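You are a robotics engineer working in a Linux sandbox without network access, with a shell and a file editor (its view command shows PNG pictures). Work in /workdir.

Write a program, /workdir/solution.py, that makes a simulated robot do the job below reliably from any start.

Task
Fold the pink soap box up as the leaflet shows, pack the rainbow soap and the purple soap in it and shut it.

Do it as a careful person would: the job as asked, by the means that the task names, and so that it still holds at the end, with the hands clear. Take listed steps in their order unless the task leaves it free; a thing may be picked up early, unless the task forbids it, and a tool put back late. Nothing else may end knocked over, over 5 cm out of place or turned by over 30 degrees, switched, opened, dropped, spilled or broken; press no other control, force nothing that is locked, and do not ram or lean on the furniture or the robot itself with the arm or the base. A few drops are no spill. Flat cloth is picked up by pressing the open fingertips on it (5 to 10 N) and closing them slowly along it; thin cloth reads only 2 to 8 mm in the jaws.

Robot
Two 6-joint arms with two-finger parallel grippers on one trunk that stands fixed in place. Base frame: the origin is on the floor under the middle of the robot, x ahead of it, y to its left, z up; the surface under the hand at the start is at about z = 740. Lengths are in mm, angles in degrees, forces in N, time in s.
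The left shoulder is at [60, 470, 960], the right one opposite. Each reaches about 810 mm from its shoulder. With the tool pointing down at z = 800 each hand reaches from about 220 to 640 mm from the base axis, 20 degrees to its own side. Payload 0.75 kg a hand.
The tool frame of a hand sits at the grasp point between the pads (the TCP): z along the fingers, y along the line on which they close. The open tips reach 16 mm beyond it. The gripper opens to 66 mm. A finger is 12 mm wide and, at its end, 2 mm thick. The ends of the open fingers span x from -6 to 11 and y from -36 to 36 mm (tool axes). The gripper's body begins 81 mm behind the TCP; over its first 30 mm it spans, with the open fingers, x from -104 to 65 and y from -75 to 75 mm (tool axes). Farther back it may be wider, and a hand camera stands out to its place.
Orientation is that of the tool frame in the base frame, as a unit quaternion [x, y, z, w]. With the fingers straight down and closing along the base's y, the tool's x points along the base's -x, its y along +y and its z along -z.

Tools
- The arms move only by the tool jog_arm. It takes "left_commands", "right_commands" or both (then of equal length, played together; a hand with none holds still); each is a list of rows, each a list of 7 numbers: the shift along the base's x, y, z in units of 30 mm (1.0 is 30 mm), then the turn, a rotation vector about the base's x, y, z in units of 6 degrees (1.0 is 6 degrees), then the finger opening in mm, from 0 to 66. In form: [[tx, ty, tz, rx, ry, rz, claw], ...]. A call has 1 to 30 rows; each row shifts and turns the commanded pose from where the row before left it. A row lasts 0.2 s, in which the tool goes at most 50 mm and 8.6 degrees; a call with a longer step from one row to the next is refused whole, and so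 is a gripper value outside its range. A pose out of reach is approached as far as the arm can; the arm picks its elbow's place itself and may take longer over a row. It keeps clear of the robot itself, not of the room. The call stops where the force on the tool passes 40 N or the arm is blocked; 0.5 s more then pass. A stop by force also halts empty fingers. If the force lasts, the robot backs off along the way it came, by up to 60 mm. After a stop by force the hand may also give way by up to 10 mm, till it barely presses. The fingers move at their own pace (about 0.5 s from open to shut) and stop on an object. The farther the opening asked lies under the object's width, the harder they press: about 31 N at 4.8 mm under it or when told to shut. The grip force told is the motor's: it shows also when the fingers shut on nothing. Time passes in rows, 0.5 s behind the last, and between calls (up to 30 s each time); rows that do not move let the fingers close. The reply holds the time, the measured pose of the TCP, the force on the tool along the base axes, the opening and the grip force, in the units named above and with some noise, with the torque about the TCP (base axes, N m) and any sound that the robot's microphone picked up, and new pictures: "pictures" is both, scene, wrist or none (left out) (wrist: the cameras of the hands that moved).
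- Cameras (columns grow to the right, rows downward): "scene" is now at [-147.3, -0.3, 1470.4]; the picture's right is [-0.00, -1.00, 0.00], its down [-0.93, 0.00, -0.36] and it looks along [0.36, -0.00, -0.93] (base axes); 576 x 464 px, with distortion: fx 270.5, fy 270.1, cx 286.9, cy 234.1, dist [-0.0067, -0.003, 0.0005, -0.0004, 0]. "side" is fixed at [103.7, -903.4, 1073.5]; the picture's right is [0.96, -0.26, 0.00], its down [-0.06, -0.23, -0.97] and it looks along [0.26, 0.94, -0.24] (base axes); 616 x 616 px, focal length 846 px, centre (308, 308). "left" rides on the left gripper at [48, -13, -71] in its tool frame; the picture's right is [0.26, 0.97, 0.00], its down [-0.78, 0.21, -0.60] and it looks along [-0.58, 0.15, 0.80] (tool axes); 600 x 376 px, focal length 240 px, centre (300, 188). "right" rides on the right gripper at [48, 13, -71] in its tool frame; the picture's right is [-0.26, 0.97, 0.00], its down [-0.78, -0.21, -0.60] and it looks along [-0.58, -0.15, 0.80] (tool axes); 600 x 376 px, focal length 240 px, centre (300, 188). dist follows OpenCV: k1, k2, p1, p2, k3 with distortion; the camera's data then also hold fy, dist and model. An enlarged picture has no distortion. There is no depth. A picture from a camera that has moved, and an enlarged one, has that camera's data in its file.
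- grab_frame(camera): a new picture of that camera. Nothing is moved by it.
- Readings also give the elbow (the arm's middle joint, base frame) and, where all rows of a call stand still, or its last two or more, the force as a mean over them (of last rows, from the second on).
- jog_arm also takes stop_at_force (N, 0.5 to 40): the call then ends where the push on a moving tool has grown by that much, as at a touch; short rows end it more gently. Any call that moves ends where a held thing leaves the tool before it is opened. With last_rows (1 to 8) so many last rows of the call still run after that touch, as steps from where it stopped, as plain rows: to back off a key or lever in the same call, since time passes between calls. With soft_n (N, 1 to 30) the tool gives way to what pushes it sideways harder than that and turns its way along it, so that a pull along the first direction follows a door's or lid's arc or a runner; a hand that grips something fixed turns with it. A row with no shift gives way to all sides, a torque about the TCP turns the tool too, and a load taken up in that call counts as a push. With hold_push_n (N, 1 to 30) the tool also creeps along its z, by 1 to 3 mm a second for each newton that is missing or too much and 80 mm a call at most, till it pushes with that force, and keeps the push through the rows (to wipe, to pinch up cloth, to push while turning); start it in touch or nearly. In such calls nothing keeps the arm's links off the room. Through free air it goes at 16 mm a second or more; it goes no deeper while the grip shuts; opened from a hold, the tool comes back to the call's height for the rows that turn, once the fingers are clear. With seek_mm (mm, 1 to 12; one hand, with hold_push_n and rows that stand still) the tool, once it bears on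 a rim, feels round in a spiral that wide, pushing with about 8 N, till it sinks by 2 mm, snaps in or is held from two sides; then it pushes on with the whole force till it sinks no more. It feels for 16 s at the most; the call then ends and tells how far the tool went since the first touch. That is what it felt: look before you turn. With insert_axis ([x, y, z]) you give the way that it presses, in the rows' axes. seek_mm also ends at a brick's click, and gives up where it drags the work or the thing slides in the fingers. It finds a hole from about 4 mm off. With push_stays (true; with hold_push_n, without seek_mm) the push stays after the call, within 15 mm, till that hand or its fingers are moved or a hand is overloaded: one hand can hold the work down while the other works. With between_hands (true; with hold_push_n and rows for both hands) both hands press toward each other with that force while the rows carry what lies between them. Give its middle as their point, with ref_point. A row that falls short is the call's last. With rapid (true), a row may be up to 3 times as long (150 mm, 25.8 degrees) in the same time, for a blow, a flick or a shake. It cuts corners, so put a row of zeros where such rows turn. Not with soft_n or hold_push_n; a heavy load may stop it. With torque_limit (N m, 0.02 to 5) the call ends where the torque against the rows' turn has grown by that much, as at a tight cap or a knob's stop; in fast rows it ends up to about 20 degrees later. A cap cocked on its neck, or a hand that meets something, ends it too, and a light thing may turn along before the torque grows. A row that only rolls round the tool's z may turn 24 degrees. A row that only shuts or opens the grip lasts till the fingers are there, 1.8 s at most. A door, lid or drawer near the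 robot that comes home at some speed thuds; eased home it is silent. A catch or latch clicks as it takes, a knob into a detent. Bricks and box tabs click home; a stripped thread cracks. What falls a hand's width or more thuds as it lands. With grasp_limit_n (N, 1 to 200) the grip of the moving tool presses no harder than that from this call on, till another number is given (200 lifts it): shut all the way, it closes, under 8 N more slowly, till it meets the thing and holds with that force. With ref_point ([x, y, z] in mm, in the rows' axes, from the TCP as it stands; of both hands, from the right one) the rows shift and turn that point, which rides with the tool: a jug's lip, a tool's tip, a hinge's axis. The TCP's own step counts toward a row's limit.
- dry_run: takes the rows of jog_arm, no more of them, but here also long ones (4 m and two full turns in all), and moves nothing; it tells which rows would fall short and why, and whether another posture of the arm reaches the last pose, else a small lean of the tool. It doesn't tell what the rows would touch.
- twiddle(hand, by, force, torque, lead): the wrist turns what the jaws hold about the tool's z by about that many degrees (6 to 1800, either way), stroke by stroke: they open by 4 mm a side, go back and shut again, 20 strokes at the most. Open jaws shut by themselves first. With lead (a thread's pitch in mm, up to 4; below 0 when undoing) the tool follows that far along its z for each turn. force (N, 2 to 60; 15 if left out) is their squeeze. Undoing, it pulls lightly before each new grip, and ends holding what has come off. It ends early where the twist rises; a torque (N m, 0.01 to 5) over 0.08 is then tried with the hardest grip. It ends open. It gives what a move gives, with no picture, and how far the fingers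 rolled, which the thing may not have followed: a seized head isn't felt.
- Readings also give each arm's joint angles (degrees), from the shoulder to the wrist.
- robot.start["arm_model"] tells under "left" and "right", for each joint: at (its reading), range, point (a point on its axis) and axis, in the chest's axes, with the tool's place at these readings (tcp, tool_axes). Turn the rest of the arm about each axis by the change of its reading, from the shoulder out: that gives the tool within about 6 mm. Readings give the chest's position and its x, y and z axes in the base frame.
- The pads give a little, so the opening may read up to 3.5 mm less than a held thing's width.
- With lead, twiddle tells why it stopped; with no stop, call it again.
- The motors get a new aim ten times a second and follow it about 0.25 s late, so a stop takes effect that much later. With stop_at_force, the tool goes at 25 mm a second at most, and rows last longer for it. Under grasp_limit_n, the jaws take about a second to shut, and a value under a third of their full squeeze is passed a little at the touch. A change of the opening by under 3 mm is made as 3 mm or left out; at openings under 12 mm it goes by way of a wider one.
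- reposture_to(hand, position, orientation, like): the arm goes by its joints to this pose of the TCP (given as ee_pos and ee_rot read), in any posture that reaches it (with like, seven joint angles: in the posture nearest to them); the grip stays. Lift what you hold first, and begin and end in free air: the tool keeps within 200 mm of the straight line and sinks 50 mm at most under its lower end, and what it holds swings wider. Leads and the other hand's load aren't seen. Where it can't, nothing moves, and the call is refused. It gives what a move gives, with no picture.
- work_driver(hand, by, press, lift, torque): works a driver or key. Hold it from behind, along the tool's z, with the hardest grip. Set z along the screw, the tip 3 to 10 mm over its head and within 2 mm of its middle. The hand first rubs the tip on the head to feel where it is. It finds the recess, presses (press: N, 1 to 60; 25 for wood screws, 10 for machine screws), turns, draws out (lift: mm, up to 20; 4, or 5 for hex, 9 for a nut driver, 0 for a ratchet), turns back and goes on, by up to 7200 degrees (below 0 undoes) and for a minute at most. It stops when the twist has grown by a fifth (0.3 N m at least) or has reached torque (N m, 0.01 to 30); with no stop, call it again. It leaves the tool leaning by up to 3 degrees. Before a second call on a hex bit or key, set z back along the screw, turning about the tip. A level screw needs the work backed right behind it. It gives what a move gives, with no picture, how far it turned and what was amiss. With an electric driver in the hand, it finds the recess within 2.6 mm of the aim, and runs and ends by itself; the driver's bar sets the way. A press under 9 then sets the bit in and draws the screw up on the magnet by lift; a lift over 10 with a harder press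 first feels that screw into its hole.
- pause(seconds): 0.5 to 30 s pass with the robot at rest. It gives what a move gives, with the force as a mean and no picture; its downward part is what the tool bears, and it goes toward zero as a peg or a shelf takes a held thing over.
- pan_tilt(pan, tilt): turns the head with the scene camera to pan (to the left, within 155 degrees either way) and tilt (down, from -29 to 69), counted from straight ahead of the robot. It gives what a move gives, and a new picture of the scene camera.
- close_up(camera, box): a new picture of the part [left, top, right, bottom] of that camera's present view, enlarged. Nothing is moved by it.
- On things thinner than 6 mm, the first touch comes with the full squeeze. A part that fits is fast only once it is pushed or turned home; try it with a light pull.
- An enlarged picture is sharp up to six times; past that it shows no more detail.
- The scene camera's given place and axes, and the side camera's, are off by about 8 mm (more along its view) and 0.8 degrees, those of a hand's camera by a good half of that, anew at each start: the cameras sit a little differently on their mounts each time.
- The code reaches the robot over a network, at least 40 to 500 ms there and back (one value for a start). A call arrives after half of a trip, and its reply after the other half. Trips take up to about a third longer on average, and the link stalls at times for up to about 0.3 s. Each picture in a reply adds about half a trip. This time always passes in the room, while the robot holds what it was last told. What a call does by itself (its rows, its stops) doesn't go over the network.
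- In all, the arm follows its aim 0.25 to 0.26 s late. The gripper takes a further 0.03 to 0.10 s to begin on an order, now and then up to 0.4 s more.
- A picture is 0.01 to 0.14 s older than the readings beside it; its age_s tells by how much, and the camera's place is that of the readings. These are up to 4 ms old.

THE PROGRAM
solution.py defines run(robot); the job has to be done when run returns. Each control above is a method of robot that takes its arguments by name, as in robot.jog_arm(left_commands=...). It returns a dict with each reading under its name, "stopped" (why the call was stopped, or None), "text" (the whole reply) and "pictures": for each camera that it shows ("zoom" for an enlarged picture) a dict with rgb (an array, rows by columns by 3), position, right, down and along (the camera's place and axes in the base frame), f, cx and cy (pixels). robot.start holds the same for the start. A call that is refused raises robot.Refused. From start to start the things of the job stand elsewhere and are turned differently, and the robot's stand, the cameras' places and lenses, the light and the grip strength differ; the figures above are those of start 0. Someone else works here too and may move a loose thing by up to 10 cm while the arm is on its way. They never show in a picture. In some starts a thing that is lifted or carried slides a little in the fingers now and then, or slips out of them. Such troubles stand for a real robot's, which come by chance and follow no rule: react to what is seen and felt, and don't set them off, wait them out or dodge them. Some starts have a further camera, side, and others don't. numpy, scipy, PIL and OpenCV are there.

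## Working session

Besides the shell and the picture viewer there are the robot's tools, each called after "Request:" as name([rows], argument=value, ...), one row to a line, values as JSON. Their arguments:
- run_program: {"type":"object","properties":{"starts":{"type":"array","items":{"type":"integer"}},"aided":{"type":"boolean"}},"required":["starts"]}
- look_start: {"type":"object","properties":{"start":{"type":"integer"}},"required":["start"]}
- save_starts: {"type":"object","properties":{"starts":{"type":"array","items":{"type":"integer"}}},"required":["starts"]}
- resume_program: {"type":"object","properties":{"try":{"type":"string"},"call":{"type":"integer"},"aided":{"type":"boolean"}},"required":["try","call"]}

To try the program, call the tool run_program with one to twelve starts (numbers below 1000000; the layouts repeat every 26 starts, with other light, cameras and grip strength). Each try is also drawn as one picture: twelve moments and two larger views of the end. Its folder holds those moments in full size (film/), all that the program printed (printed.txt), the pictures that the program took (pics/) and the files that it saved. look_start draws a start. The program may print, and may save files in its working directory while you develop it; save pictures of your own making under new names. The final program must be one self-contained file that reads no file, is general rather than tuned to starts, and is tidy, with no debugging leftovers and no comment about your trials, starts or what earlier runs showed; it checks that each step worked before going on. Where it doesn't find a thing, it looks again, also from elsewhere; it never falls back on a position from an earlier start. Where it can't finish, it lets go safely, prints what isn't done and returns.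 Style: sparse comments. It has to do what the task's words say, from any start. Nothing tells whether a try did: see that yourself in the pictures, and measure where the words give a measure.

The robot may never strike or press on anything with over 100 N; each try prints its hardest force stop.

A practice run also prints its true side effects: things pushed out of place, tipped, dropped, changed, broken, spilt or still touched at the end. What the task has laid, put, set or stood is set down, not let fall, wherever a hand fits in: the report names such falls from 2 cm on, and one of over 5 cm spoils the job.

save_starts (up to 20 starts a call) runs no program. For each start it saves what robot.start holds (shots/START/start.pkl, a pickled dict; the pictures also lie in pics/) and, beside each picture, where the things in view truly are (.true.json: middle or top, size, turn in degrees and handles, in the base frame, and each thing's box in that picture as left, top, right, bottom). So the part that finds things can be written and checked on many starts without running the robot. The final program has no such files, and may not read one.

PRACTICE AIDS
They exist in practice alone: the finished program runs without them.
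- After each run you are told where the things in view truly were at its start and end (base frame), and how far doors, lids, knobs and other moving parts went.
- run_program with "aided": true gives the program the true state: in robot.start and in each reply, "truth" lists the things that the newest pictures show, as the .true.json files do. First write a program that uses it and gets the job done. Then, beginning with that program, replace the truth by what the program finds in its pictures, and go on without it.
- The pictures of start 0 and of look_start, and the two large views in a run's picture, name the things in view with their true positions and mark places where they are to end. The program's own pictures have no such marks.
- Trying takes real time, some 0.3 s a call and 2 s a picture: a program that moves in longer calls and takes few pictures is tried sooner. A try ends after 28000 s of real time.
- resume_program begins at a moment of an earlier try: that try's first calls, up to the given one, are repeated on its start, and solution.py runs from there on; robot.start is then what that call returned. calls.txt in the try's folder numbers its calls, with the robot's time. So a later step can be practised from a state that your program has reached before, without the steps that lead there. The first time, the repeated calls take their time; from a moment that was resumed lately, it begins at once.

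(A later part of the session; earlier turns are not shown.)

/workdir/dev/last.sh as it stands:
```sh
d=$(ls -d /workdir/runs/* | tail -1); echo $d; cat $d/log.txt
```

Request:
resume_program(try="runs/014_start9", call=54, aided=true)

```text
start 9: the program ran to its end; ended at 134 s after 26 calls; force stops 1, the hardest at 40 N; side effects: soap box left front ear is still touched; picture: runs/021_start9/film.png
truly, at the start (base frame, mm): pink soap box middle [322.0, 53.0, 741.0], turned -87.0 degrees; rainbow soap middle [406.0, -261.0, 758.0], turned -165.0 degrees; pink soap box inside top [323.0, 53.0, 743.0], turned -87.0 degrees; purple soap middle [424.0, -355.0, 758.0], turned -172.0 degrees; soap board middle [415.0, -308.0, 743.0], turned -169.0 degrees; pink soap box right front ear middle [256.0, -54.0, 741.0], turned to 0.0 degrees (shut 90.0, open 0.0); pink soap box front wall middle [252.0, 50.0, 741.0], turned to -0.0 degrees (shut 90.0, open 0.0); pink soap box right side middle [326.0, -52.0, 741.0], turned to 0.0 degrees (shut 90.0, open 0.0); pink soap box wall top middle [231.0, 49.0, 741.0], turned to -0.0 degrees (shut 90.0, open 0.0); pink soap box inner wall middle [210.0, 48.0, 741.0], turned to -0.0 degrees (shut 90.0, open 0.0); pink soap box right back ear middle [395.0, -48.0, 741.0], turned to 0.0 degrees (shut 90.0, open 0.0); pink soap box back wall middle [391.0, 56.0, 741.0], turned to -0.0 degrees (shut 90.0, open 0.0); pink soap box left front ear middle [247.0, 154.0, 741.0], turned to 0.0 degrees (shut 90.0, open 0.0); pink soap box left side middle [317.0, 158.0, 741.0], turned to 0.0 degrees (shut 90.0, open 0.0); pink soap box right lid wing middle [462.0, -36.0, 741.0], turned to 0.0 degrees (shut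 90.0, open 0.0); pink soap box lid middle [456.0, 59.0, 741.0], turned to -0.0 degrees (shut 90.0, open 0.0)
truly, at the end (base frame, mm): pink soap box middle [372.0, 59.0, 743.0], turned -93.0 degrees; rainbow soap middle [406.0, -261.0, 758.0], turned -165.0 degrees; pink soap box inside top [374.0, 59.0, 744.0], turned -93.0 degrees; purple soap middle [424.0, -355.0, 758.0], turned -172.0 degrees; pink soap box left front ear middle [306.0, 136.0, 756.0], turned to 7.6 degrees (shut 90.0, open 0.0); pink soap box left side middle [376.0, 134.0, 757.0], turned to 130.0 degrees (shut 90.0, open 0.0); pink soap box front wall middle [303.0, 63.0, 743.0], turned to -5.2 degrees (shut 90.0, open 0.0); pink soap box back wall middle [442.0, 56.0, 741.0], turned to 1.5 degrees (shut 90.0, open 0.0); pink soap box right side middle [367.0, -45.0, 743.0], turned to 0.2 degrees (shut 90.0, open 0.0); pink soap box wall top middle [281.0, 64.0, 741.0], turned to 2.0 degrees (shut 90.0, open 0.0); pink soap box right front ear middle [297.0, -41.0, 745.0], turned to 0.2 degrees (shut 90.0, open 0.0); pink soap box right back ear middle [435.0, -48.0, 742.0], turned to 1.4 degrees (shut 90.0, open 0.0); pink soap box inner wall middle [260.0, 65.0, 741.0], turned to 2.1 degrees (shut 90.0, open 0.0); pink soap box left back ear middle [445.0, 131.0, 755.0], turned to -1.6 degrees (shut 90.0, open 0.0); pink soap box lid middle [506.0, 52.0, 742.0], turned to -0.0 degrees (shut 90.0, open 0.0); pink soap box right lid wing middle [504.0, -42.0, 742.0], turned to 0.1 degrees (shut 90.0, open 0.0)
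truly, parts that move: pink soap box right front ear turns from 90 (shut) to 0 (open) degrees: 0 at the start, 0 to 0.2 on the way, 0.2 at the end; pink soap box front wall turns from 90 (shut) to 0 (open) degrees: -0 at the start, -5.3 to 0.2 on the way, -5.2 at the end; pink soap box right side turns from 90 (shut) to 0 (open) degrees: 0 at the start, -0.1 to 0.2 on the way, 0.2 at the end; pink soap box wall top turns from 90 (shut) to 0 (open) degrees: -0 at the start, -0 to 2 on the way, 2 at the end; pink soap box inner wall turns from 90 (shut) to 0 (open) degrees: -0 at the start, -0 to 2.1 on the way, 2.1 at the end; pink soap box right back ear turns from 90 (shut) to 0 (open) degrees: 0 at the start, 0 to 1.4 on the way, 1.4 at the end; pink soap box back wall turns from 90 (shut) to 0 (open) degrees: -0 at the start, -0 to 1.5 on the way, 1.5 at the end; pink soap box left front ear turns from 90 (shut) to 0 (open) degrees: 0 at the start, -5.5 to 7.7 on the way, 7.6 at the end
EXC
```

```bash
cd /workdir; sh dev/last.sh
```

```text
/workdir/runs/021_start9
#60 box left [358.6  65.1 740. ] -92.2 147
#64 box left [359.2  66.5 740. ] -92.2 124
#64 held T {} [357.0 68.0 741.0 -92.0 0]
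#67 in [34.1 -1.3] [-6.5 22.9  5.8]
#68 up [26.4 21.4] [-3.1 17.7  4.1]
#69 pry T {LS:41.8} [357.0 68.0 741.0 -92.0 0]
#71 rest T {LS:18.8} [357.0 68.0 741.0 -92.0 0]
#73 over [-16.6  18.6] [-16.7 19.1] [-5.2  8.2  5.2]
#74 over T {LS:134.3} [357.0 68.0 741.0 -92.0 0]
#76 held T {LS:136.8 LBE:-5.5 LFE:-5.5} [357.0 68.0 741.0 -92.0 0]
#78 rest T {LS:80.4 LFE:-1.0} [357.0 68.0 741.0 -92.0 0]
#78 checkpoint leftside t 126.4
#80 Traceback (most recent call last):
  File "solution.py", line 762, in run
    experiment(job)
    ~~~~~~~~~~^^^^^
  File "solution.py", line 784, in experiment
    job.fold_ear(arm,s,t);TRUTH('rest',arm.name)
    ~~~~~~~~~~~~^^^^^^^^^
  File "solution.py", line 689, in fold_ear
    rig.send({arm: rows})
    ~~~~~~~~^^^^^^^^^^^^^
  File "solution.py", line 276, in send
    raise Failed(f"a move was stopped: {reply['stopped']}")
<run_path>.Failed: a move was stopped: stopped in row 23 (left hand): the force on the tool passed its limit at 40 N (the readings are from after the stop); the commanded pose is now the measured one
```

```bash
cd /workdir && ls -la . src dev runs && cat src/a_core.py
```

```text
.:
total 84
drwxr-xr-x  8 agent agent  4096 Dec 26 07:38 .
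drwxr-xr-x 22 root  root   4096 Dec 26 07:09 ..
drwxr-xr-x  2 agent agent  4096 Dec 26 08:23 dev
drwxr-xr-x  2 agent agent  4096 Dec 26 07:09 pics
drwxr-xr-x 22 agent agent  4096 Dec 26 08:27 runs
drwxr-xr-x 32 agent agent  4096 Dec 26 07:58 shots
-rw-r--r--  1 agent agent 50201 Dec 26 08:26 solution.py
drwxr-xr-x  2 agent agent  4096 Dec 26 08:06 src
drwxr-xr-x  3 agent agent  4096 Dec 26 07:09 start0

dev:
total 936
drwxr-xr-x 2 agent agent   4096 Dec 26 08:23 .
drwxr-xr-x 8 agent agent   4096 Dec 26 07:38 ..
-rw-r--r-- 1 agent agent   1198 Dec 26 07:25 a3.py
-rw-r--r-- 1 agent agent    645 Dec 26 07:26 a3b.py
-rw-r--r-- 1 agent agent   1415 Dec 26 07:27 a4.py
-rw-r--r-- 1 agent agent   1985 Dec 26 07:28 a5.py
-rw-r--r-- 1 agent agent   1849 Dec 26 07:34 a6.py
-rw-r--r-- 1 agent agent   2569 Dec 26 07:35 a7.py
-rw-r--r-- 1 agent agent    508 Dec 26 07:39 build.py
-rw-r--r-- 1 agent agent   1106 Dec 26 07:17 e1.py
-rw-r--r-- 1 agent agent   1405 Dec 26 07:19 e2.py
-rw-r--r-- 1 agent agent   1547 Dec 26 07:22 e3.py
-rw-r--r-- 1 agent agent   1270 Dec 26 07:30 e4.py
-rw-r--r-- 1 agent agent   2695 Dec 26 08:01 geo.py
-rw-r--r-- 1 agent agent   3923 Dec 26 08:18 harness.py
-rw-r--r-- 1 agent agent     62 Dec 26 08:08 last.sh
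-rw-r--r-- 1 agent agent    885 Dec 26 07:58 lay.py
-rw-r--r-- 1 agent agent   3866 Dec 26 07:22 lib0.py
-rw-r--r-- 1 agent agent 833332 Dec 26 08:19 m.png
-rw-r--r-- 1 agent agent    792 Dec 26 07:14 mont.py
-rw-r--r-- 1 agent agent    637 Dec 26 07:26 rect.py
-rw-r--r-- 1 agent agent    744 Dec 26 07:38 t_find.py
-rw-r--r-- 1 agent agent    716 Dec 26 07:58 tv.py
-rw-r--r-- 1 agent agent   4066 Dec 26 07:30 vis0.py
-rw-r--r-- 1 agent agent    983 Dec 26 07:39 x1.py
-rw-r--r-- 1 agent agent   1784 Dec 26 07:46 x2.py
-rw-r--r-- 1 agent agent   1942 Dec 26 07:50 x3.py
-rw-r--r-- 1 agent agent    626 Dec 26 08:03 x4.py
-rw-r--r-- 1 agent agent    840 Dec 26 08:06 x5.py
-rw-r--r-- 1 agent agent   1925 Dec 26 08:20 x6.py
-rw-r--r-- 1 agent agent    877 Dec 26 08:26 x7.py

runs:
total 88
drwxr-xr-x 22 agent agent 4096 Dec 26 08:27 .
drwxr-xr-x  8 agent agent 4096 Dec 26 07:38 ..
drwxr-xr-x  4 agent agent 4096 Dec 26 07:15 003_start7
drwxr-xr-x  4 agent agent 4096 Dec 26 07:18 004_start9
drwxr-xr-x  4 agent agent 4096 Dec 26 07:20 005_start9
drwxr-xr-x  4 agent agent 4096 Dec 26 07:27 006_start17
drwxr-xr-x  4 agent agent 4096 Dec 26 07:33 007_start17
drwxr-xr-x  4 agent agent 4096 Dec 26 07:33 007_start3
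drwxr-xr-x  4 agent agent 4096 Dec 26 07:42 008_start9
drwxr-xr-x  4 agent agent 4096 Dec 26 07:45 009_start9
drwxr-xr-x  4 agent agent 4096 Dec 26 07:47 010_start9
drwxr-xr-x  4 agent agent 4096 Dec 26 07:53 011_start9
drwxr-xr-x  4 agent agent 4096 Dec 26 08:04 013_start0
drwxr-xr-x  4 agent agent 4096 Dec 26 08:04 013_start21
drwxr-xr-x  4 agent agent 4096 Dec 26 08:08 014_start9
drwxr-xr-x  4 agent agent 4096 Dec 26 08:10 015_start9
drwxr-xr-x  4 agent agent 4096 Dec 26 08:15 016_start9
drwxr-xr-x  4 agent agent 4096 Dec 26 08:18 017_start9
drwxr-xr-x  4 agent agent 4096 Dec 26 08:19 018_start9
drwxr-xr-x  4 agent agent 4096 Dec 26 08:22 019_start9
drwxr-xr-x  4 agent agent 4096 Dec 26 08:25 020_start9
drwxr-xr-x  4 agent agent 4096 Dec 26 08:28 021_start9

src:
total 44
drwxr-xr-x 2 agent agent  4096 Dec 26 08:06 .
drwxr-xr-x 8 agent agent  4096 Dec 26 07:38 ..
-rw-r--r-- 1 agent agent 12258 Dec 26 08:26 a_core.py
-rw-r--r-- 1 agent agent  9111 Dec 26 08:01 b_vision.py
-rw-r--r-- 1 agent agent  3686 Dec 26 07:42 c_calib.py
-rw-r--r-- 1 agent agent  7250 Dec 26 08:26 e_job.py
"""Folds the pink mailer box, packs both soaps and shuts the lid."""
import cv2
import numpy as np
from scipy.optimize import least_squares
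from scipy.spatial.transform import Rotation

TABLE = 740.0
UP = np.array([0.0, 0.0, 1.0])
TIP = np.array([2.7, 0.0, 16.0])  # middle between the finger ends, tool frame


class Failed(Exception):
    pass


def vec(*v):
    return np.array(v, float)


def unit(v):
    return np.asarray(v, float) / np.linalg.norm(v)


def cross(a, b):
    return vec(a[1] * b[2] - a[2] * b[1], a[2] * b[0] - a[0] * b[2], a[0] * b[1] - a[1] * b[0])


def exp3(w):
    return cv2.Rodrigues(np.asarray(w, float))[0]


def log3(R):
    v = vec(R[2, 1] - R[1, 2], R[0, 2] - R[2, 0], R[1, 0] - R[0, 1]) / 2
    s, c = np.linalg.norm(v), (np.trace(R) - 1) / 2
    if c < -0.99:
        return Rotation.from_matrix(R).as_rotvec()
    return v if s < 1e-9 else v * np.arctan2(s, c) / s


def turn(axis, degrees):
    return exp3(unit(axis) * np.radians(degrees))


def wrap(degrees):
    return (degrees + 180) % 360 - 180


def sind(a):
    return np.sin(np.radians(a))


def cosd(a):
    return np.cos(np.radians(a))


class Pose:
    def __init__(self, p, R=np.eye(3)):
        self.p, self.R = np.array(p, float), R

    def __mul__(self, other):
        return Pose(self.p + self.R @ other.p, self.R @ other.R)

    def __call__(self, points):
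        return np.asarray(points, float) @ self.R.T + self.p

    def inv(self):
        return Pose(-self.R.T @ self.p, self.R.T)

    def shifted(self, *d):
        return Pose(self.p + np.ravel(d), self.R)

    def to(self, other):
        return np.r_[other.p - self.p, log3(other.R @ self.R.T)]

    def step(self, d):
        return Pose(self.p + d[:3], exp3(d[3:]) @ self.R)

    def swung(self, point, axis, degrees):
        R = turn(axis, degrees)
        return Pose(point + R @ (self.p - point), R @ self.R)

    @property
    def yaw(self):
        return np.degrees(np.arctan2(self.R[1, 0], self.R[0, 0]))


def flat_pose(x, y, yaw):
    return Pose([x, y, TABLE], turn(UP, yaw))


def aim(heading, lean, roll=0.0):
    """Tool axes for fingers that lean from straight down toward a heading.

    At roll 0 the jaws close crosswise to the heading, with the camera below the fingers.
    """
    return turn(UP, heading) @ turn((0, 1, 0), 180 - lean) @ turn(UP, roll)


class Arm:
    """Kinematics, calibration and friction feed-forward of one arm. Poses are those of the finger ends."""

    JOINTS = [0, 1, 3, 4, 5, 6]
    BAND = np.radians([0.2, 0.55, 0.45, 0.15, 0.18, 0.15])
    BAND_PER_NM = np.radians([0, 0.075, 0, 0, 0, 0])
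    SAG_PER_NM = np.radians([0, 0.17, 0.085, 0, 0, 0])
    STIFFNESS = vec(140, 260, 230, 60, 60, 30)
    # joint zeros, link lag, link sag (degrees), camera shift (mm), camera turn (degrees)
    CAL_MEAN = np.r_[np.zeros(6), -0.05, -0.15, -0.15, -0.12, -0.05, -0.1, np.zeros(8)]
    CAL_SD = np.r_[1, 1, 1, 2.5, 2.5, 2.5, np.full(6, 0.05), 0.06, 0.15, np.full(3, 4.0), np.full(3, 0.35)]

    def __init__(self, start, name):
        model, chest = start["arm_model"][name], np.array(start["chest position"])
        self.name, self.sign = name, 1 if name == "left" else -1
        self.zero = np.radians(model["at"])[self.JOINTS]
        self.limits = np.radians(model["range"])[self.JOINTS]
        self.points = np.array(model["point"])[self.JOINTS] + chest
        self.axes = np.array([unit(model["axis"][j]) for j in self.JOINTS])
        axes = Rotation.from_matrix(np.array(model["tool_axes"]).T).as_matrix()
        self.home = Pose(model["tcp"] + chest, axes)
        self.cal = self.CAL_MEAN.copy()
        self.side = np.zeros(6)
        self.read(start)
        self.claw = 66.0
        self.restart()

    def read(self, reply):
        get = lambda key: np.array(reply[f"{self.name}_{key}"], float)
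        tcp = Pose(get("ee_pos"), Rotation.from_quat(get("ee_rot")).as_matrix())
        self.q = self.ik(tcp, np.radians(get("joint angles"))[self.JOINTS])[0]
        self.force, self.width = get("ft_force"), float(get("gripper_width"))

    def restart(self):
        """Takes the present state for the commanded one; the filter finds what is off."""
        self.goal, self.load = self.q.copy(), np.zeros(3)
        self.sent = self.fk(self.q - self.SAG_PER_NM * self.gravity(self.q))[0]
        self.trim = np.zeros(18)  # offset of the command, friction band, local rest
        self.trim_cov = np.diag(np.r_[2, 2, 6, np.radians([0.7] * 3 + [0.1, 0.2, 0.1] + [0.06] * 9)] ** 2)

    def fk(self, q):
        R, t, axes, points = np.eye(3), np.zeros(3), [], []
        for axis, point, angle in zip(self.axes, self.points, q - self.zero):
            axes.append(R @ axis)
            points.append(R @ point + t)
            R = R @ exp3(axis * angle)
            t = points[-1] - R @ point
        return Pose(t, R) * self.home, np.array(axes), np.array(points)

    def jacobian(self, q, offset=np.zeros(3)):
        tcp, axes, points = self.fk(q)
        return tcp, np.r_[np.cross(axes, tcp(offset) - points).T, axes.T]

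    def ik(self, tcp, q):
        weight = vec(1, 1, 1, 200, 200, 200)
        for _ in range(40):
            now, J = self.jacobian(q)
            error, J = now.to(tcp) * weight, J * weight[:, None]
            if np.linalg.norm(error) < 0.02:
                break
            d = np.linalg.solve(J.T @ J + 4 * np.eye(6), J.T @ error)
            q = np.clip(q + d * min(1, 0.3 / np.abs(d).max()), *self.limits.T)
        return q, np.linalg.norm(error)

    def gravity(self, q):
        tcp, axes, p = self.fk(q)
        fore = 0.9 * (p[2] + p[4]) / 2 + 0.3 * p[5] + 0.7 * tcp((0, 0, -100))
        moments = fore + 0.8 * (p[1] + p[2]) / 2 - 2.7 * p[1], fore - 1.9 * p[2]
        return vec(0, *[-0.0098 * axes[j + 1] @ cross(m, UP) for j, m in enumerate(moments)], 0, 0, 0)

    def slack(self, gravity, side, cal):
        sag = vec(0, cal[12] * (gravity[1] - 7.5), cal[13] * (gravity[2] - 4), 0, 0, 0)
        return np.radians(cal[:6] + cal[6:12] * side + sag)

    def true_tcp(self, q, side, cal):
        return self.fk(q + self.slack(self.gravity(q), side, cal))[0]

    @property
    def pose(self):
        return self.true_tcp(self.q, self.side, self.cal) * Pose(TIP)

    @property
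    def target(self):
        return self.true_tcp(self.goal, self.side, self.cal) * Pose(TIP)

    def camera(self, mount, q=None, side=None, cal=None):
        q, side, cal = (self.q, self.side, self.cal) if q is None else (q, side, cal)
        return self.true_tcp(q, side, cal) * mount.step(np.r_[cal[14:17], np.radians(cal[17:])])

    def trim_matrix(self, q, side):
        tcp, J = self.jacobian(q)
        weight = vec(1, 1, 1, 200, 200, 200)
        J = J * weight[:, None]
        inverse = np.linalg.solve(J.T @ J + 400 * np.eye(6), J.T) * weight
        return np.c_[inverse[:, :3], inverse[:, 3:] @ tcp.R, np.diag(side), np.eye(6)]

    def motor_aim(self, q, side, load):
        g = self.gravity(q)
        push = self.jacobian(q, TIP)[1][:3].T @ load / 1000 / self.STIFFNESS
        band = self.BAND + self.BAND_PER_NM * np.abs(g)
        return q + band * side - self.SAG_PER_NM * g + push + self.trim_matrix(q, side) @ self.trim

    def learn(self, moved):
        """After a move through free air, what is left of the error trims the feed-forward."""
        drift = np.radians(0.1) * min(1.0, np.abs(moved).max() / 0.3 + 0.2)
        self.trim_cov[12:, 12:] += np.eye(6) * drift ** 2
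        sliding = np.abs(self.side) > 0.99
        if sliding.any():
            H = self.trim_matrix(self.goal, self.side)[sliding]
            gain = self.trim_cov @ H.T @ np.linalg.inv(H @ self.trim_cov @ H.T + np.eye(len(H)) * np.radians(0.07) ** 2)
            self.trim += gain @ np.clip((self.goal - self.q)[sliding], -0.03, 0.03)
            self.trim_cov -= gain @ H @ self.trim_cov

    def trace(self, poses, speed):
        """Link angles along straight lines through the poses."""
        now, path = self.target, []
        q = self.goal + self.slack(self.gravity(self.goal), self.side, self.cal)
        for pose in poses:
            d = now.to(pose)
            n = int(np.ceil(max(np.linalg.norm(d[:3]) / speed, np.linalg.norm(d[3:]) / min(0.1, speed / 90), 1e-3)))
            for k in range(1, n + 1):
                q, miss = self.ik(now.step(d * k / n) * Pose(-TIP), q)
                if miss > 3:
                    raise Failed(f"the {self.name} hand can't reach {pose.p.round()}")
                path.append(q)
            now = pose
        return path

    def stay(self, count, claw=None, load=None):
        return self.rows([self.target] * count, claw=claw, load=load)

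    def row(self, q):
        tcp = self.fk(q)[0]
        d, self.sent = self.sent.to(tcp), tcp
        n = int(max(np.linalg.norm(d[:3]) / 48, np.degrees(np.linalg.norm(d[3:])) / 8.4)) + 1
        return [[*map(float, d[:3] / 30 / n), *map(float, np.degrees(d[3:]) / 6 / n), float(self.claw)]] * n

    def rows(self, poses, speed=10.0, claw=None, load=None):
        """Rows through the poses. Speed is in mm a row; load is the force to exert by the end."""
        rows, path = [], self.trace(poses, speed)
        link = self.goal + self.slack(self.gravity(self.goal), self.side, self.cal)
        load0, load1 = self.load, self.load if load is None else np.array(load, float)
        self.claw = self.claw if claw is None else claw
        for k, q in enumerate(path):
            side = np.clip(self.side + (q - link) / np.radians(0.05), -1, 1)
            # Joints that turn back are first taken across their dead band.
            if np.abs(side - self.side)[:3].max() > 1 and np.abs(q - link).max() < 0.04:
                here = link - self.slack(self.gravity(self.goal), side, self.cal)
                rows += self.row(self.motor_aim(here, side, self.load))
            self.side, link = side, q
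            self.load = load0 + (load1 - load0) * (k + 1) / len(path)
            self.goal = q - self.slack(self.gravity(self.goal), side, self.cal)
            rows += self.row(self.motor_aim(self.goal, side, self.load))
        return rows


class Rig:
    def __init__(self, robot):
        self.robot = robot
        self.left, self.right = Arm(robot.start, "left"), Arm(robot.start, "right")
        self.arms = self.left, self.right

    @staticmethod
    def pad(rows):
        length = max(map(len, rows.values()))
        for arm, own in rows.items():
            own += [[0.0] * 6 + [float(arm.claw)]] * (length - len(own))
        return length

    def send(self, rows):
        for k in range(0, self.pad(rows), 30):
            reply = self.robot.jog_arm(**{f"{arm.name}_commands": own[k:k + 30] for arm, own in rows.items()})
            for arm in self.arms:
                arm.read(reply)
            if reply["stopped"]:
                for arm in rows:
                    arm.restart()
                raise Failed(f"a move was stopped: {reply['stopped']}")
        return reply

    def move(self, arm, *poses, speed=25.0, claw=None, load=None, free=False):
        """Free tells that nothing is touched, so that the move may trim the feed-forward."""
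        before = arm.goal
        reply = self.send({arm: arm.rows(poses or [arm.target], speed, claw, load)})
        if free:
            arm.learn(arm.goal - before)
        return reply

    def move_both(self, left, right, speed=25.0, claw=None, load=None, free=False):
        """Both hands pass the poses of their equally long lists in step."""
        before, rows = [arm.goal for arm in self.arms], {arm: [] for arm in self.arms}
        for poses in zip(left, right):
            for arm, pose in zip(self.arms, poses):
                rows[arm] += arm.rows([pose], speed, claw, load)
            self.pad(rows)
        self.send(rows)
        for arm, goal in zip(self.arms if free else [], before):
            arm.learn(arm.goal - goal)

    def settle(self, arm, pose, tolerance=0.8):
        for _ in range(3):
            if np.linalg.norm(arm.pose.p - pose.p) < tolerance:
                break
            arm.goal = arm.q.copy()
            self.move(arm, pose, speed=4, free=True)

    def grab(self, camera):
        return View(self.robot.grab_frame(camera=camera)["pictures"][camera])
```

```bash
cd /workdir && cat src/b_vision.py src/c_calib.py
```

```text
class View:
    def __init__(self, picture):
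        self.rgb, self.f = picture["rgb"], picture["f"]
        self.centre = vec(picture["cx"], picture["cy"]) - 0.5
        axes = np.stack([picture["right"], picture["down"], picture["along"]], 1)
        self.pose = Pose(picture["position"], Rotation.from_matrix(axes).as_matrix())
        smooth = cv2.GaussianBlur(self.rgb.astype(np.float32), (0, 0), 0.7)
        self.light = smooth.mean(2)
        self.red = smooth[..., 0] + smooth[..., 2] - 2 * smooth[..., 1]
        r, g, b = np.moveaxis(np.log(cv2.blur(smooth, (3, 3)) + 8), 2, 0)
        self.magenta, self.warm = r + b - 2 * g, r - b
        self.pink = (self.magenta > 0.15) & (self.warm > 0.05) & (self.light > 40)

    def pixels(self, local):
        return self.centre + self.f * local[..., :2] / np.maximum(local[..., 2:], 1)

    def project(self, points):
        return self.pixels(self.pose.inv()(points))

    def on_level(self, uv, z):
        ray = self.pose.R @ np.r_[(uv - self.centre) / self.f, 1]
        return self.pose.p + ray * (z - self.pose.p[2]) / ray[2]


def sample(image, uv):
    uv = uv.astype(np.float32)
    return cv2.remap(image.astype(np.float32), uv[..., 0], uv[..., 1], cv2.INTER_LINEAR, borderValue=np.nan)


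def finger_corners(view, light, mount):
    """The two end corners of each open finger, from a picture with a light ground behind them."""
    found = []
    for y in (-33, 33):
        uv = view.pixels(mount.inv()(TIP + [[5, y, 0], [-5, y, 0], [0, y, -16]]))
        u, v = uv[:2].mean(0).astype(int) - 50
        patch = cv2.resize(light[v:v + 100, u:u + 100], None, fx=4, fy=4, interpolation=cv2.INTER_CUBIC)
        dark, bright = np.percentile(patch, [5, 65])
        _, labels, stats, _ = cv2.connectedComponentsWithStats((patch < dark + 0.45 * (bright - dark)).astype(np.uint8))
        points = (np.argwhere(labels == 1 + stats[1:, 4].argmax())[:, ::-1] + 0.5) / 4 - 0.5 + (u, v)
        along = unit(uv[0] - uv[1])
        out = vec(along[1], -along[0])
        out *= np.sign(out @ (uv[0] - uv[2]))
        for direction in (out + 0.9 * along, out - 0.3 * along):
            reach = points @ direction
            found.append(points[reach > reach.max() - 0.25].mean(0))
    return np.array(found)


# The blank in its own frame: x along the box, y toward the lid, origin under the middle of the floor.
CARD = 2.9
RIM = [(65.8, 208.1), (77.3, 180.5), (82.6, 180.5), (82.6, 173.5), (110.4, 163.1), (110.4, 124.6), (103.2, 110.4),
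       (95.3, 100), (83.1, 93.6), (82.6, 87.6), (86.5, 87.6), (90.1, 92.3), (111, 92.3), (120.9, 73), (120.9, 48.2),
       (122.7, 48.2), (122.7, -48.2), (120.9, -48.2), (120.9, -73.3), (111, -93), (90.1, -93), (87, -88), (84, -88),
       (81.1, -127.8), (65.1, -127.8), (63.3, -130.4), (31.9, -130.4), (30.2, -127.8)]
OUTLINE = np.array(RIM + [(-x, y) for x, y in RIM[::-1]])


def mirrored(*half):
    return list(half) + [(-x, y) for x, y in half[::-1]]


class Panel:
    def __init__(self, parent, crease, outward, corners):
        self.parent, self.crease, self.out = parent, vec(*crease, CARD / 2), vec(*outward, 0)
        self.corners = np.array(corners, float)
        self.axis = cross(self.out, UP)
        self.length = ((self.corners - crease) @ outward).max()


PANELS = {
    "floor": Panel(None, (0, 0), (0, 1), mirrored((86.5, 51.5), (86.5, -51.5))),
    "front wall": Panel("floor", (0, -51.5), (0, -1), mirrored((87, -51.5), (87, -88))),
    "wall top": Panel("front wall", (0, -88), (0, -1), mirrored((84, -88), (84, -94.5))),
    "inner wall": Panel("wall top", (0, -94.5), (0, -1), mirrored((83.5, -94.5), (81.1, -127.8))),
    "back wall": Panel("floor", (0, 51.5), (0, 1), mirrored((86.5, 87.6), (86.5, 51.5))),
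    "lid": Panel("back wall", (0, 87.6), (0, 1), mirrored((82.5, 180.5), (82.5, 87.6))),
    "lid flap": Panel("lid", (0, 180.5), (0, 1), mirrored((65.8, 208.1), (77.3, 180.5))),
}
for hand, s in (("left", -1), ("right", 1)):
    flip = vec(s, 1)
    PANELS[f"{hand} side"] = Panel("floor", (86.5 * s, 0), (s, 0),
                                   flip * [(86.5, 48.2), (122.7, 48.2), (122.7, -48.2), (86.5, -48.2)])
    PANELS[f"{hand} lid wing"] = Panel("lid", (82.3 * s, 140), (s, 0), flip * [
        (82.3, 173.5), (110.4, 163.1), (110.4, 124.6), (103.2, 110.4), (95.3, 100), (82.3, 93.6)])
    for end, t in (("front", -1), ("back", 1)):
        PANELS[f"{hand} {end} ear"] = Panel(f"{hand} side", (105 * s, 48.2 * t), (0, t), vec(s, t) * [
            (90.1, 48.2), (90.1, 92.6), (111, 92.6), (120.9, 73), (120.9, 48.2)])


def panel_frames(pose, angles):
    """For each panel, the pose that takes its place in the flat blank to where it is now."""
    frames = {"floor": pose}
    for name, panel in PANELS.items():
        if panel.parent:
            frames[name] = frames[panel.parent] * Pose((0, 0, 0)).swung(panel.crease, panel.axis, angles.get(name, 0))
    return frames


def edge_samples(polygon, step=3.0, z=CARD):
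    """Points along a clockwise polygon, with the edge's direction and its outward normal."""
    rows = []
    for a, b in zip(polygon, np.roll(polygon, -1, 0)):
        length, (dx, dy) = np.linalg.norm(b - a), unit(b - a)
        if length > 8:
            rows += [(*(a + t * vec(dx, dy)), z, dx, dy, 0, -dy, dx, 0) for t in np.arange(2, length - 2, step)]
    return np.array(rows).reshape(-1, 3, 3)


def top_view(view, image, z, cell):
    x, y = np.meshgrid(np.arange(0, 800, cell), np.arange(-600, 600, cell), indexing="ij")
    return sample(image, view.project(np.stack([x, y, np.full_like(x, z)], -1)))


def find_blank(view, cell=3.0):
    """Rough pose of the flat blank by matching its outline; dark parts may hide it."""
    bright = np.percentile(view.light, 75)
    score = np.where(view.pink, 1.0, np.where(view.light < 0.5 * bright, 0.0, -1.0))
    top = np.nan_to_num(top_view(view, score, TABLE + CARD, cell))
    half = int(235 / cell)
    top = np.pad(top, half)
    best = (0.0, None)
    for yaw in range(-180, 180, 3):
        shape = np.zeros((2 * half + 1, 2 * half + 1), np.float32)
        corners = OUTLINE @ turn(UP, yaw)[:2, :2].T / cell + half
        cv2.fillPoly(shape, [np.round(corners[:, ::-1] * 16).astype(np.int32)], 1, shift=4)
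        margin = cv2.dilate(shape, np.ones((9, 9))) - shape
        match = cv2.matchTemplate(top, shape - margin, cv2.TM_CCORR) / shape.sum()
        i, j = np.unravel_index(match.argmax(), match.shape)
        if match[i, j] > best[0]:
            best = (match[i, j], flat_pose(i * cell, j * cell - 600, yaw))
    return best


def match_edges(view, placed, samples, reach):
    """Where the card ends, searched across each edge. Placed is the model's pose in the camera frame."""
    local = placed(samples[:, 0])
    uv = view.pixels(local)
    tangent = view.pixels(local + 0.1 * samples[:, 1] @ placed.R.T) - uv
    normal = np.c_[-tangent[:, 1], tangent[:, 0]] / (np.linalg.norm(tangent, axis=1)[:, None] + 1e-9)
    normal *= np.sign(((view.pixels(local + 0.1 * samples[:, 2] @ placed.R.T) - uv) * normal).sum(1))[:, None]
    steps = np.arange(-reach - 6, reach + 6.1, 0.5)
    line = uv[:, None] + normal[:, None] * steps[:, None]
    red, light, pink = (sample(image, line) for image in (view.red, view.light, view.pink))
    bright = light[:, 10:-14] - light[:, 14:-10]
    drop = red[:, 10:-14] - red[:, 14:-10] + 0.3 * np.maximum(bright, 0)
    clean = (pink[:, 6:-18] > 0.5) & (pink[:, 24:] < 0.5) & (light[:, 24:] > 0.45 * light[:, 6:-18])
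    drop = np.where(clean & np.isfinite(drop), drop, 0)
    i, j = np.arange(len(uv)), drop.argmax(1).clip(1, drop.shape[1] - 2)
    before, peak, after = drop[i, j - 1], drop[i, j], drop[i, j + 1]
    shift = steps[12:-12][j] + 0.5 * np.clip((after - before) / (2 * (2 * peak - before - after) + 1e-6), -0.5, 0.5)
    return uv + normal * shift[:, None], normal, (peak > 8) & (local[:, 2] > 20)


def fit_edges(view, guess, samples, spread, reaches=(30, 20, 12, 8, 5, 3, 3)):
    """Refines a world pose. Gives it, the number of edge points that agree, and their information."""
    pose, prior = guess, np.diag(1 / np.r_[spread[:3], np.radians(spread[3:])] ** 2)
    to_camera = view.pose.inv()
    for reach in reaches:
        seen, normal, valid = match_edges(view, to_camera * pose, samples, reach)
        if valid.sum() < 15:
            return guess, 0, np.zeros((6, 6))
        seen, normal = seen[valid], normal[valid]
        for _ in range(4):
            world = pose(samples[valid, 0])
            local = to_camera(world)
            error = ((view.pixels(local) - seen) * normal).sum(1)
            slope = view.f / local[:, 2:] * np.c_[normal, -(normal * local[:, :2]).sum(1) / local[:, 2]] @ view.pose.R.T
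            J = np.c_[slope, np.cross(world - pose.p, slope)]
            weight = 1 / (1 + (error / max(0.6, reach / 5)) ** 2) / max(1, reach / 4) ** 2
            information = J.T @ (J * weight[:, None])
            pose = pose.step(-np.linalg.solve(information + prior, J.T @ (weight * error) + prior @ guess.to(pose)))
    return pose, int((np.abs(error) < 1).sum()), information


def camera_mount(arm, view):
    return arm.fk(arm.q)[0].inv() * view.pose


def reachable(arm, pose):
    q, miss = arm.ik(pose * Pose(-TIP), arm.goal)
    return miss < 1 and q[2] > 0.3 and abs(q[4]) > 0.3


def viewpoint(arm, point, R, distance):
    """A pose from which the hand's camera sees the point clear of the fingers."""
    pose = Pose(point - R @ (vec(45, 0, -87) + distance * unit((-0.35, 0, 1))), R)
    pose.p[2] = max(pose.p[2], TABLE + 90)
    pose.p[0] = np.clip(pose.p[0], 270, 450)
    for _ in range(25):
        if reachable(arm, pose):
            return pose
        pose = pose.shifted(0, 10 * arm.sign, 0)
    return None


def calibrate(rig, blank):
    """Fits joint zeros and camera mounts of both arms to pictures of the blank. Gives the blank's pose."""
    samples, shots, fingers = edge_samples(OUTLINE), [], []
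    for arm in rig.arms:
        s, views = arm.sign, []
        for heading, lean, roll in ((50, 5, 0), (90, 35, 0), (90, 40, 80), (100, 20, 30), (10, 30, 0),
                                    (10, 35, -70), (50, 40, -80), (60, 10, 50)):
            pose = viewpoint(arm, blank((0, 20, 0)), aim(-s * heading, lean, -s * roll), 230)
            if pose is None:
                continue
            rig.move(arm, pose, speed=35, claw=66, free=True)
            view = rig.grab(arm.name)
            views.append(view)
            found, count, information = fit_edges(view, blank, samples, vec(20, 20, 10, 4, 4, 5),
                                                  (45, 30, 20, 12, 8, 5, 3, 3))
            if count > 90:
                spread = np.linalg.inv(information + 1e-4 * np.eye(6)) * 0.4 ** 2
                spread += np.diag(np.r_[[0.7] * 3, np.radians([0.15] * 3)] ** 2)
                shots.append((arm, arm.q, arm.side, camera_mount(arm, view), view.pose.inv() * found,
                              np.linalg.cholesky(np.linalg.inv(spread)).T))
        mount = camera_mount(arm, view)
        fingers.append((view, mount, finger_corners(view, np.percentile([v.light for v in views], 80, axis=0), mount)))
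        rig.move(arm, rest_pose(arm), speed=40, free=True)
    corners = TIP + [[x, y, 0] for y in (-33, 33) for x in (5, -5)]

    def unpack(x):
        cals = [Arm.CAL_MEAN + Arm.CAL_SD * part for part in np.split(x[3:], 2)]
        return flat_pose(blank.p[0] + x[0], blank.p[1] + x[1], blank.yaw + x[2] / 3), dict(zip(rig.arms, cals))

    def errors(x):
        pose, cals = unpack(x)
        parts = [weight @ pose.to(arm.camera(mount, q, side, cals[arm]) * seen)
                 for arm, q, side, mount, seen, weight in shots]
        for cal, (view, mount, seen) in zip(cals.values(), fingers):
            camera = mount.step(np.r_[cal[14:17], np.radians(cal[17:])])
            parts.append((view.pixels(camera.inv()(corners)) - seen).ravel() / 0.5)
        return np.concatenate(parts + [x[3:]])

    fit = least_squares(errors, np.zeros(3 + 2 * len(Arm.CAL_SD)), loss="soft_l1", f_scale=2.5)
    pose, cals = unpack(fit.x)
    for arm in rig.arms:
        arm.cal = cals[arm]
    LOG("calib", len(shots), fit.cost, pose.p, pose.yaw, [a.cal for a in rig.arms], fit.fun[6 * len(shots):][:16])  #DEV
    return pose


def rest_pose(arm):
    return Pose([300, 330 * arm.sign, 940], aim(-30 * arm.sign, 10))


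def look(rig, arm):
    """A picture from the hand's camera, placed by the calibrated arm."""
    view = rig.grab(arm.name)
    view.pose = arm.camera(camera_mount(arm, view))
    return view


def placed(point, R, on_tool=(0, 0, 0)):
    """The hand's pose that puts a point of the tool, counted from the finger ends, at a place."""
    return Pose(point - R @ np.array(on_tool, float), R)
```

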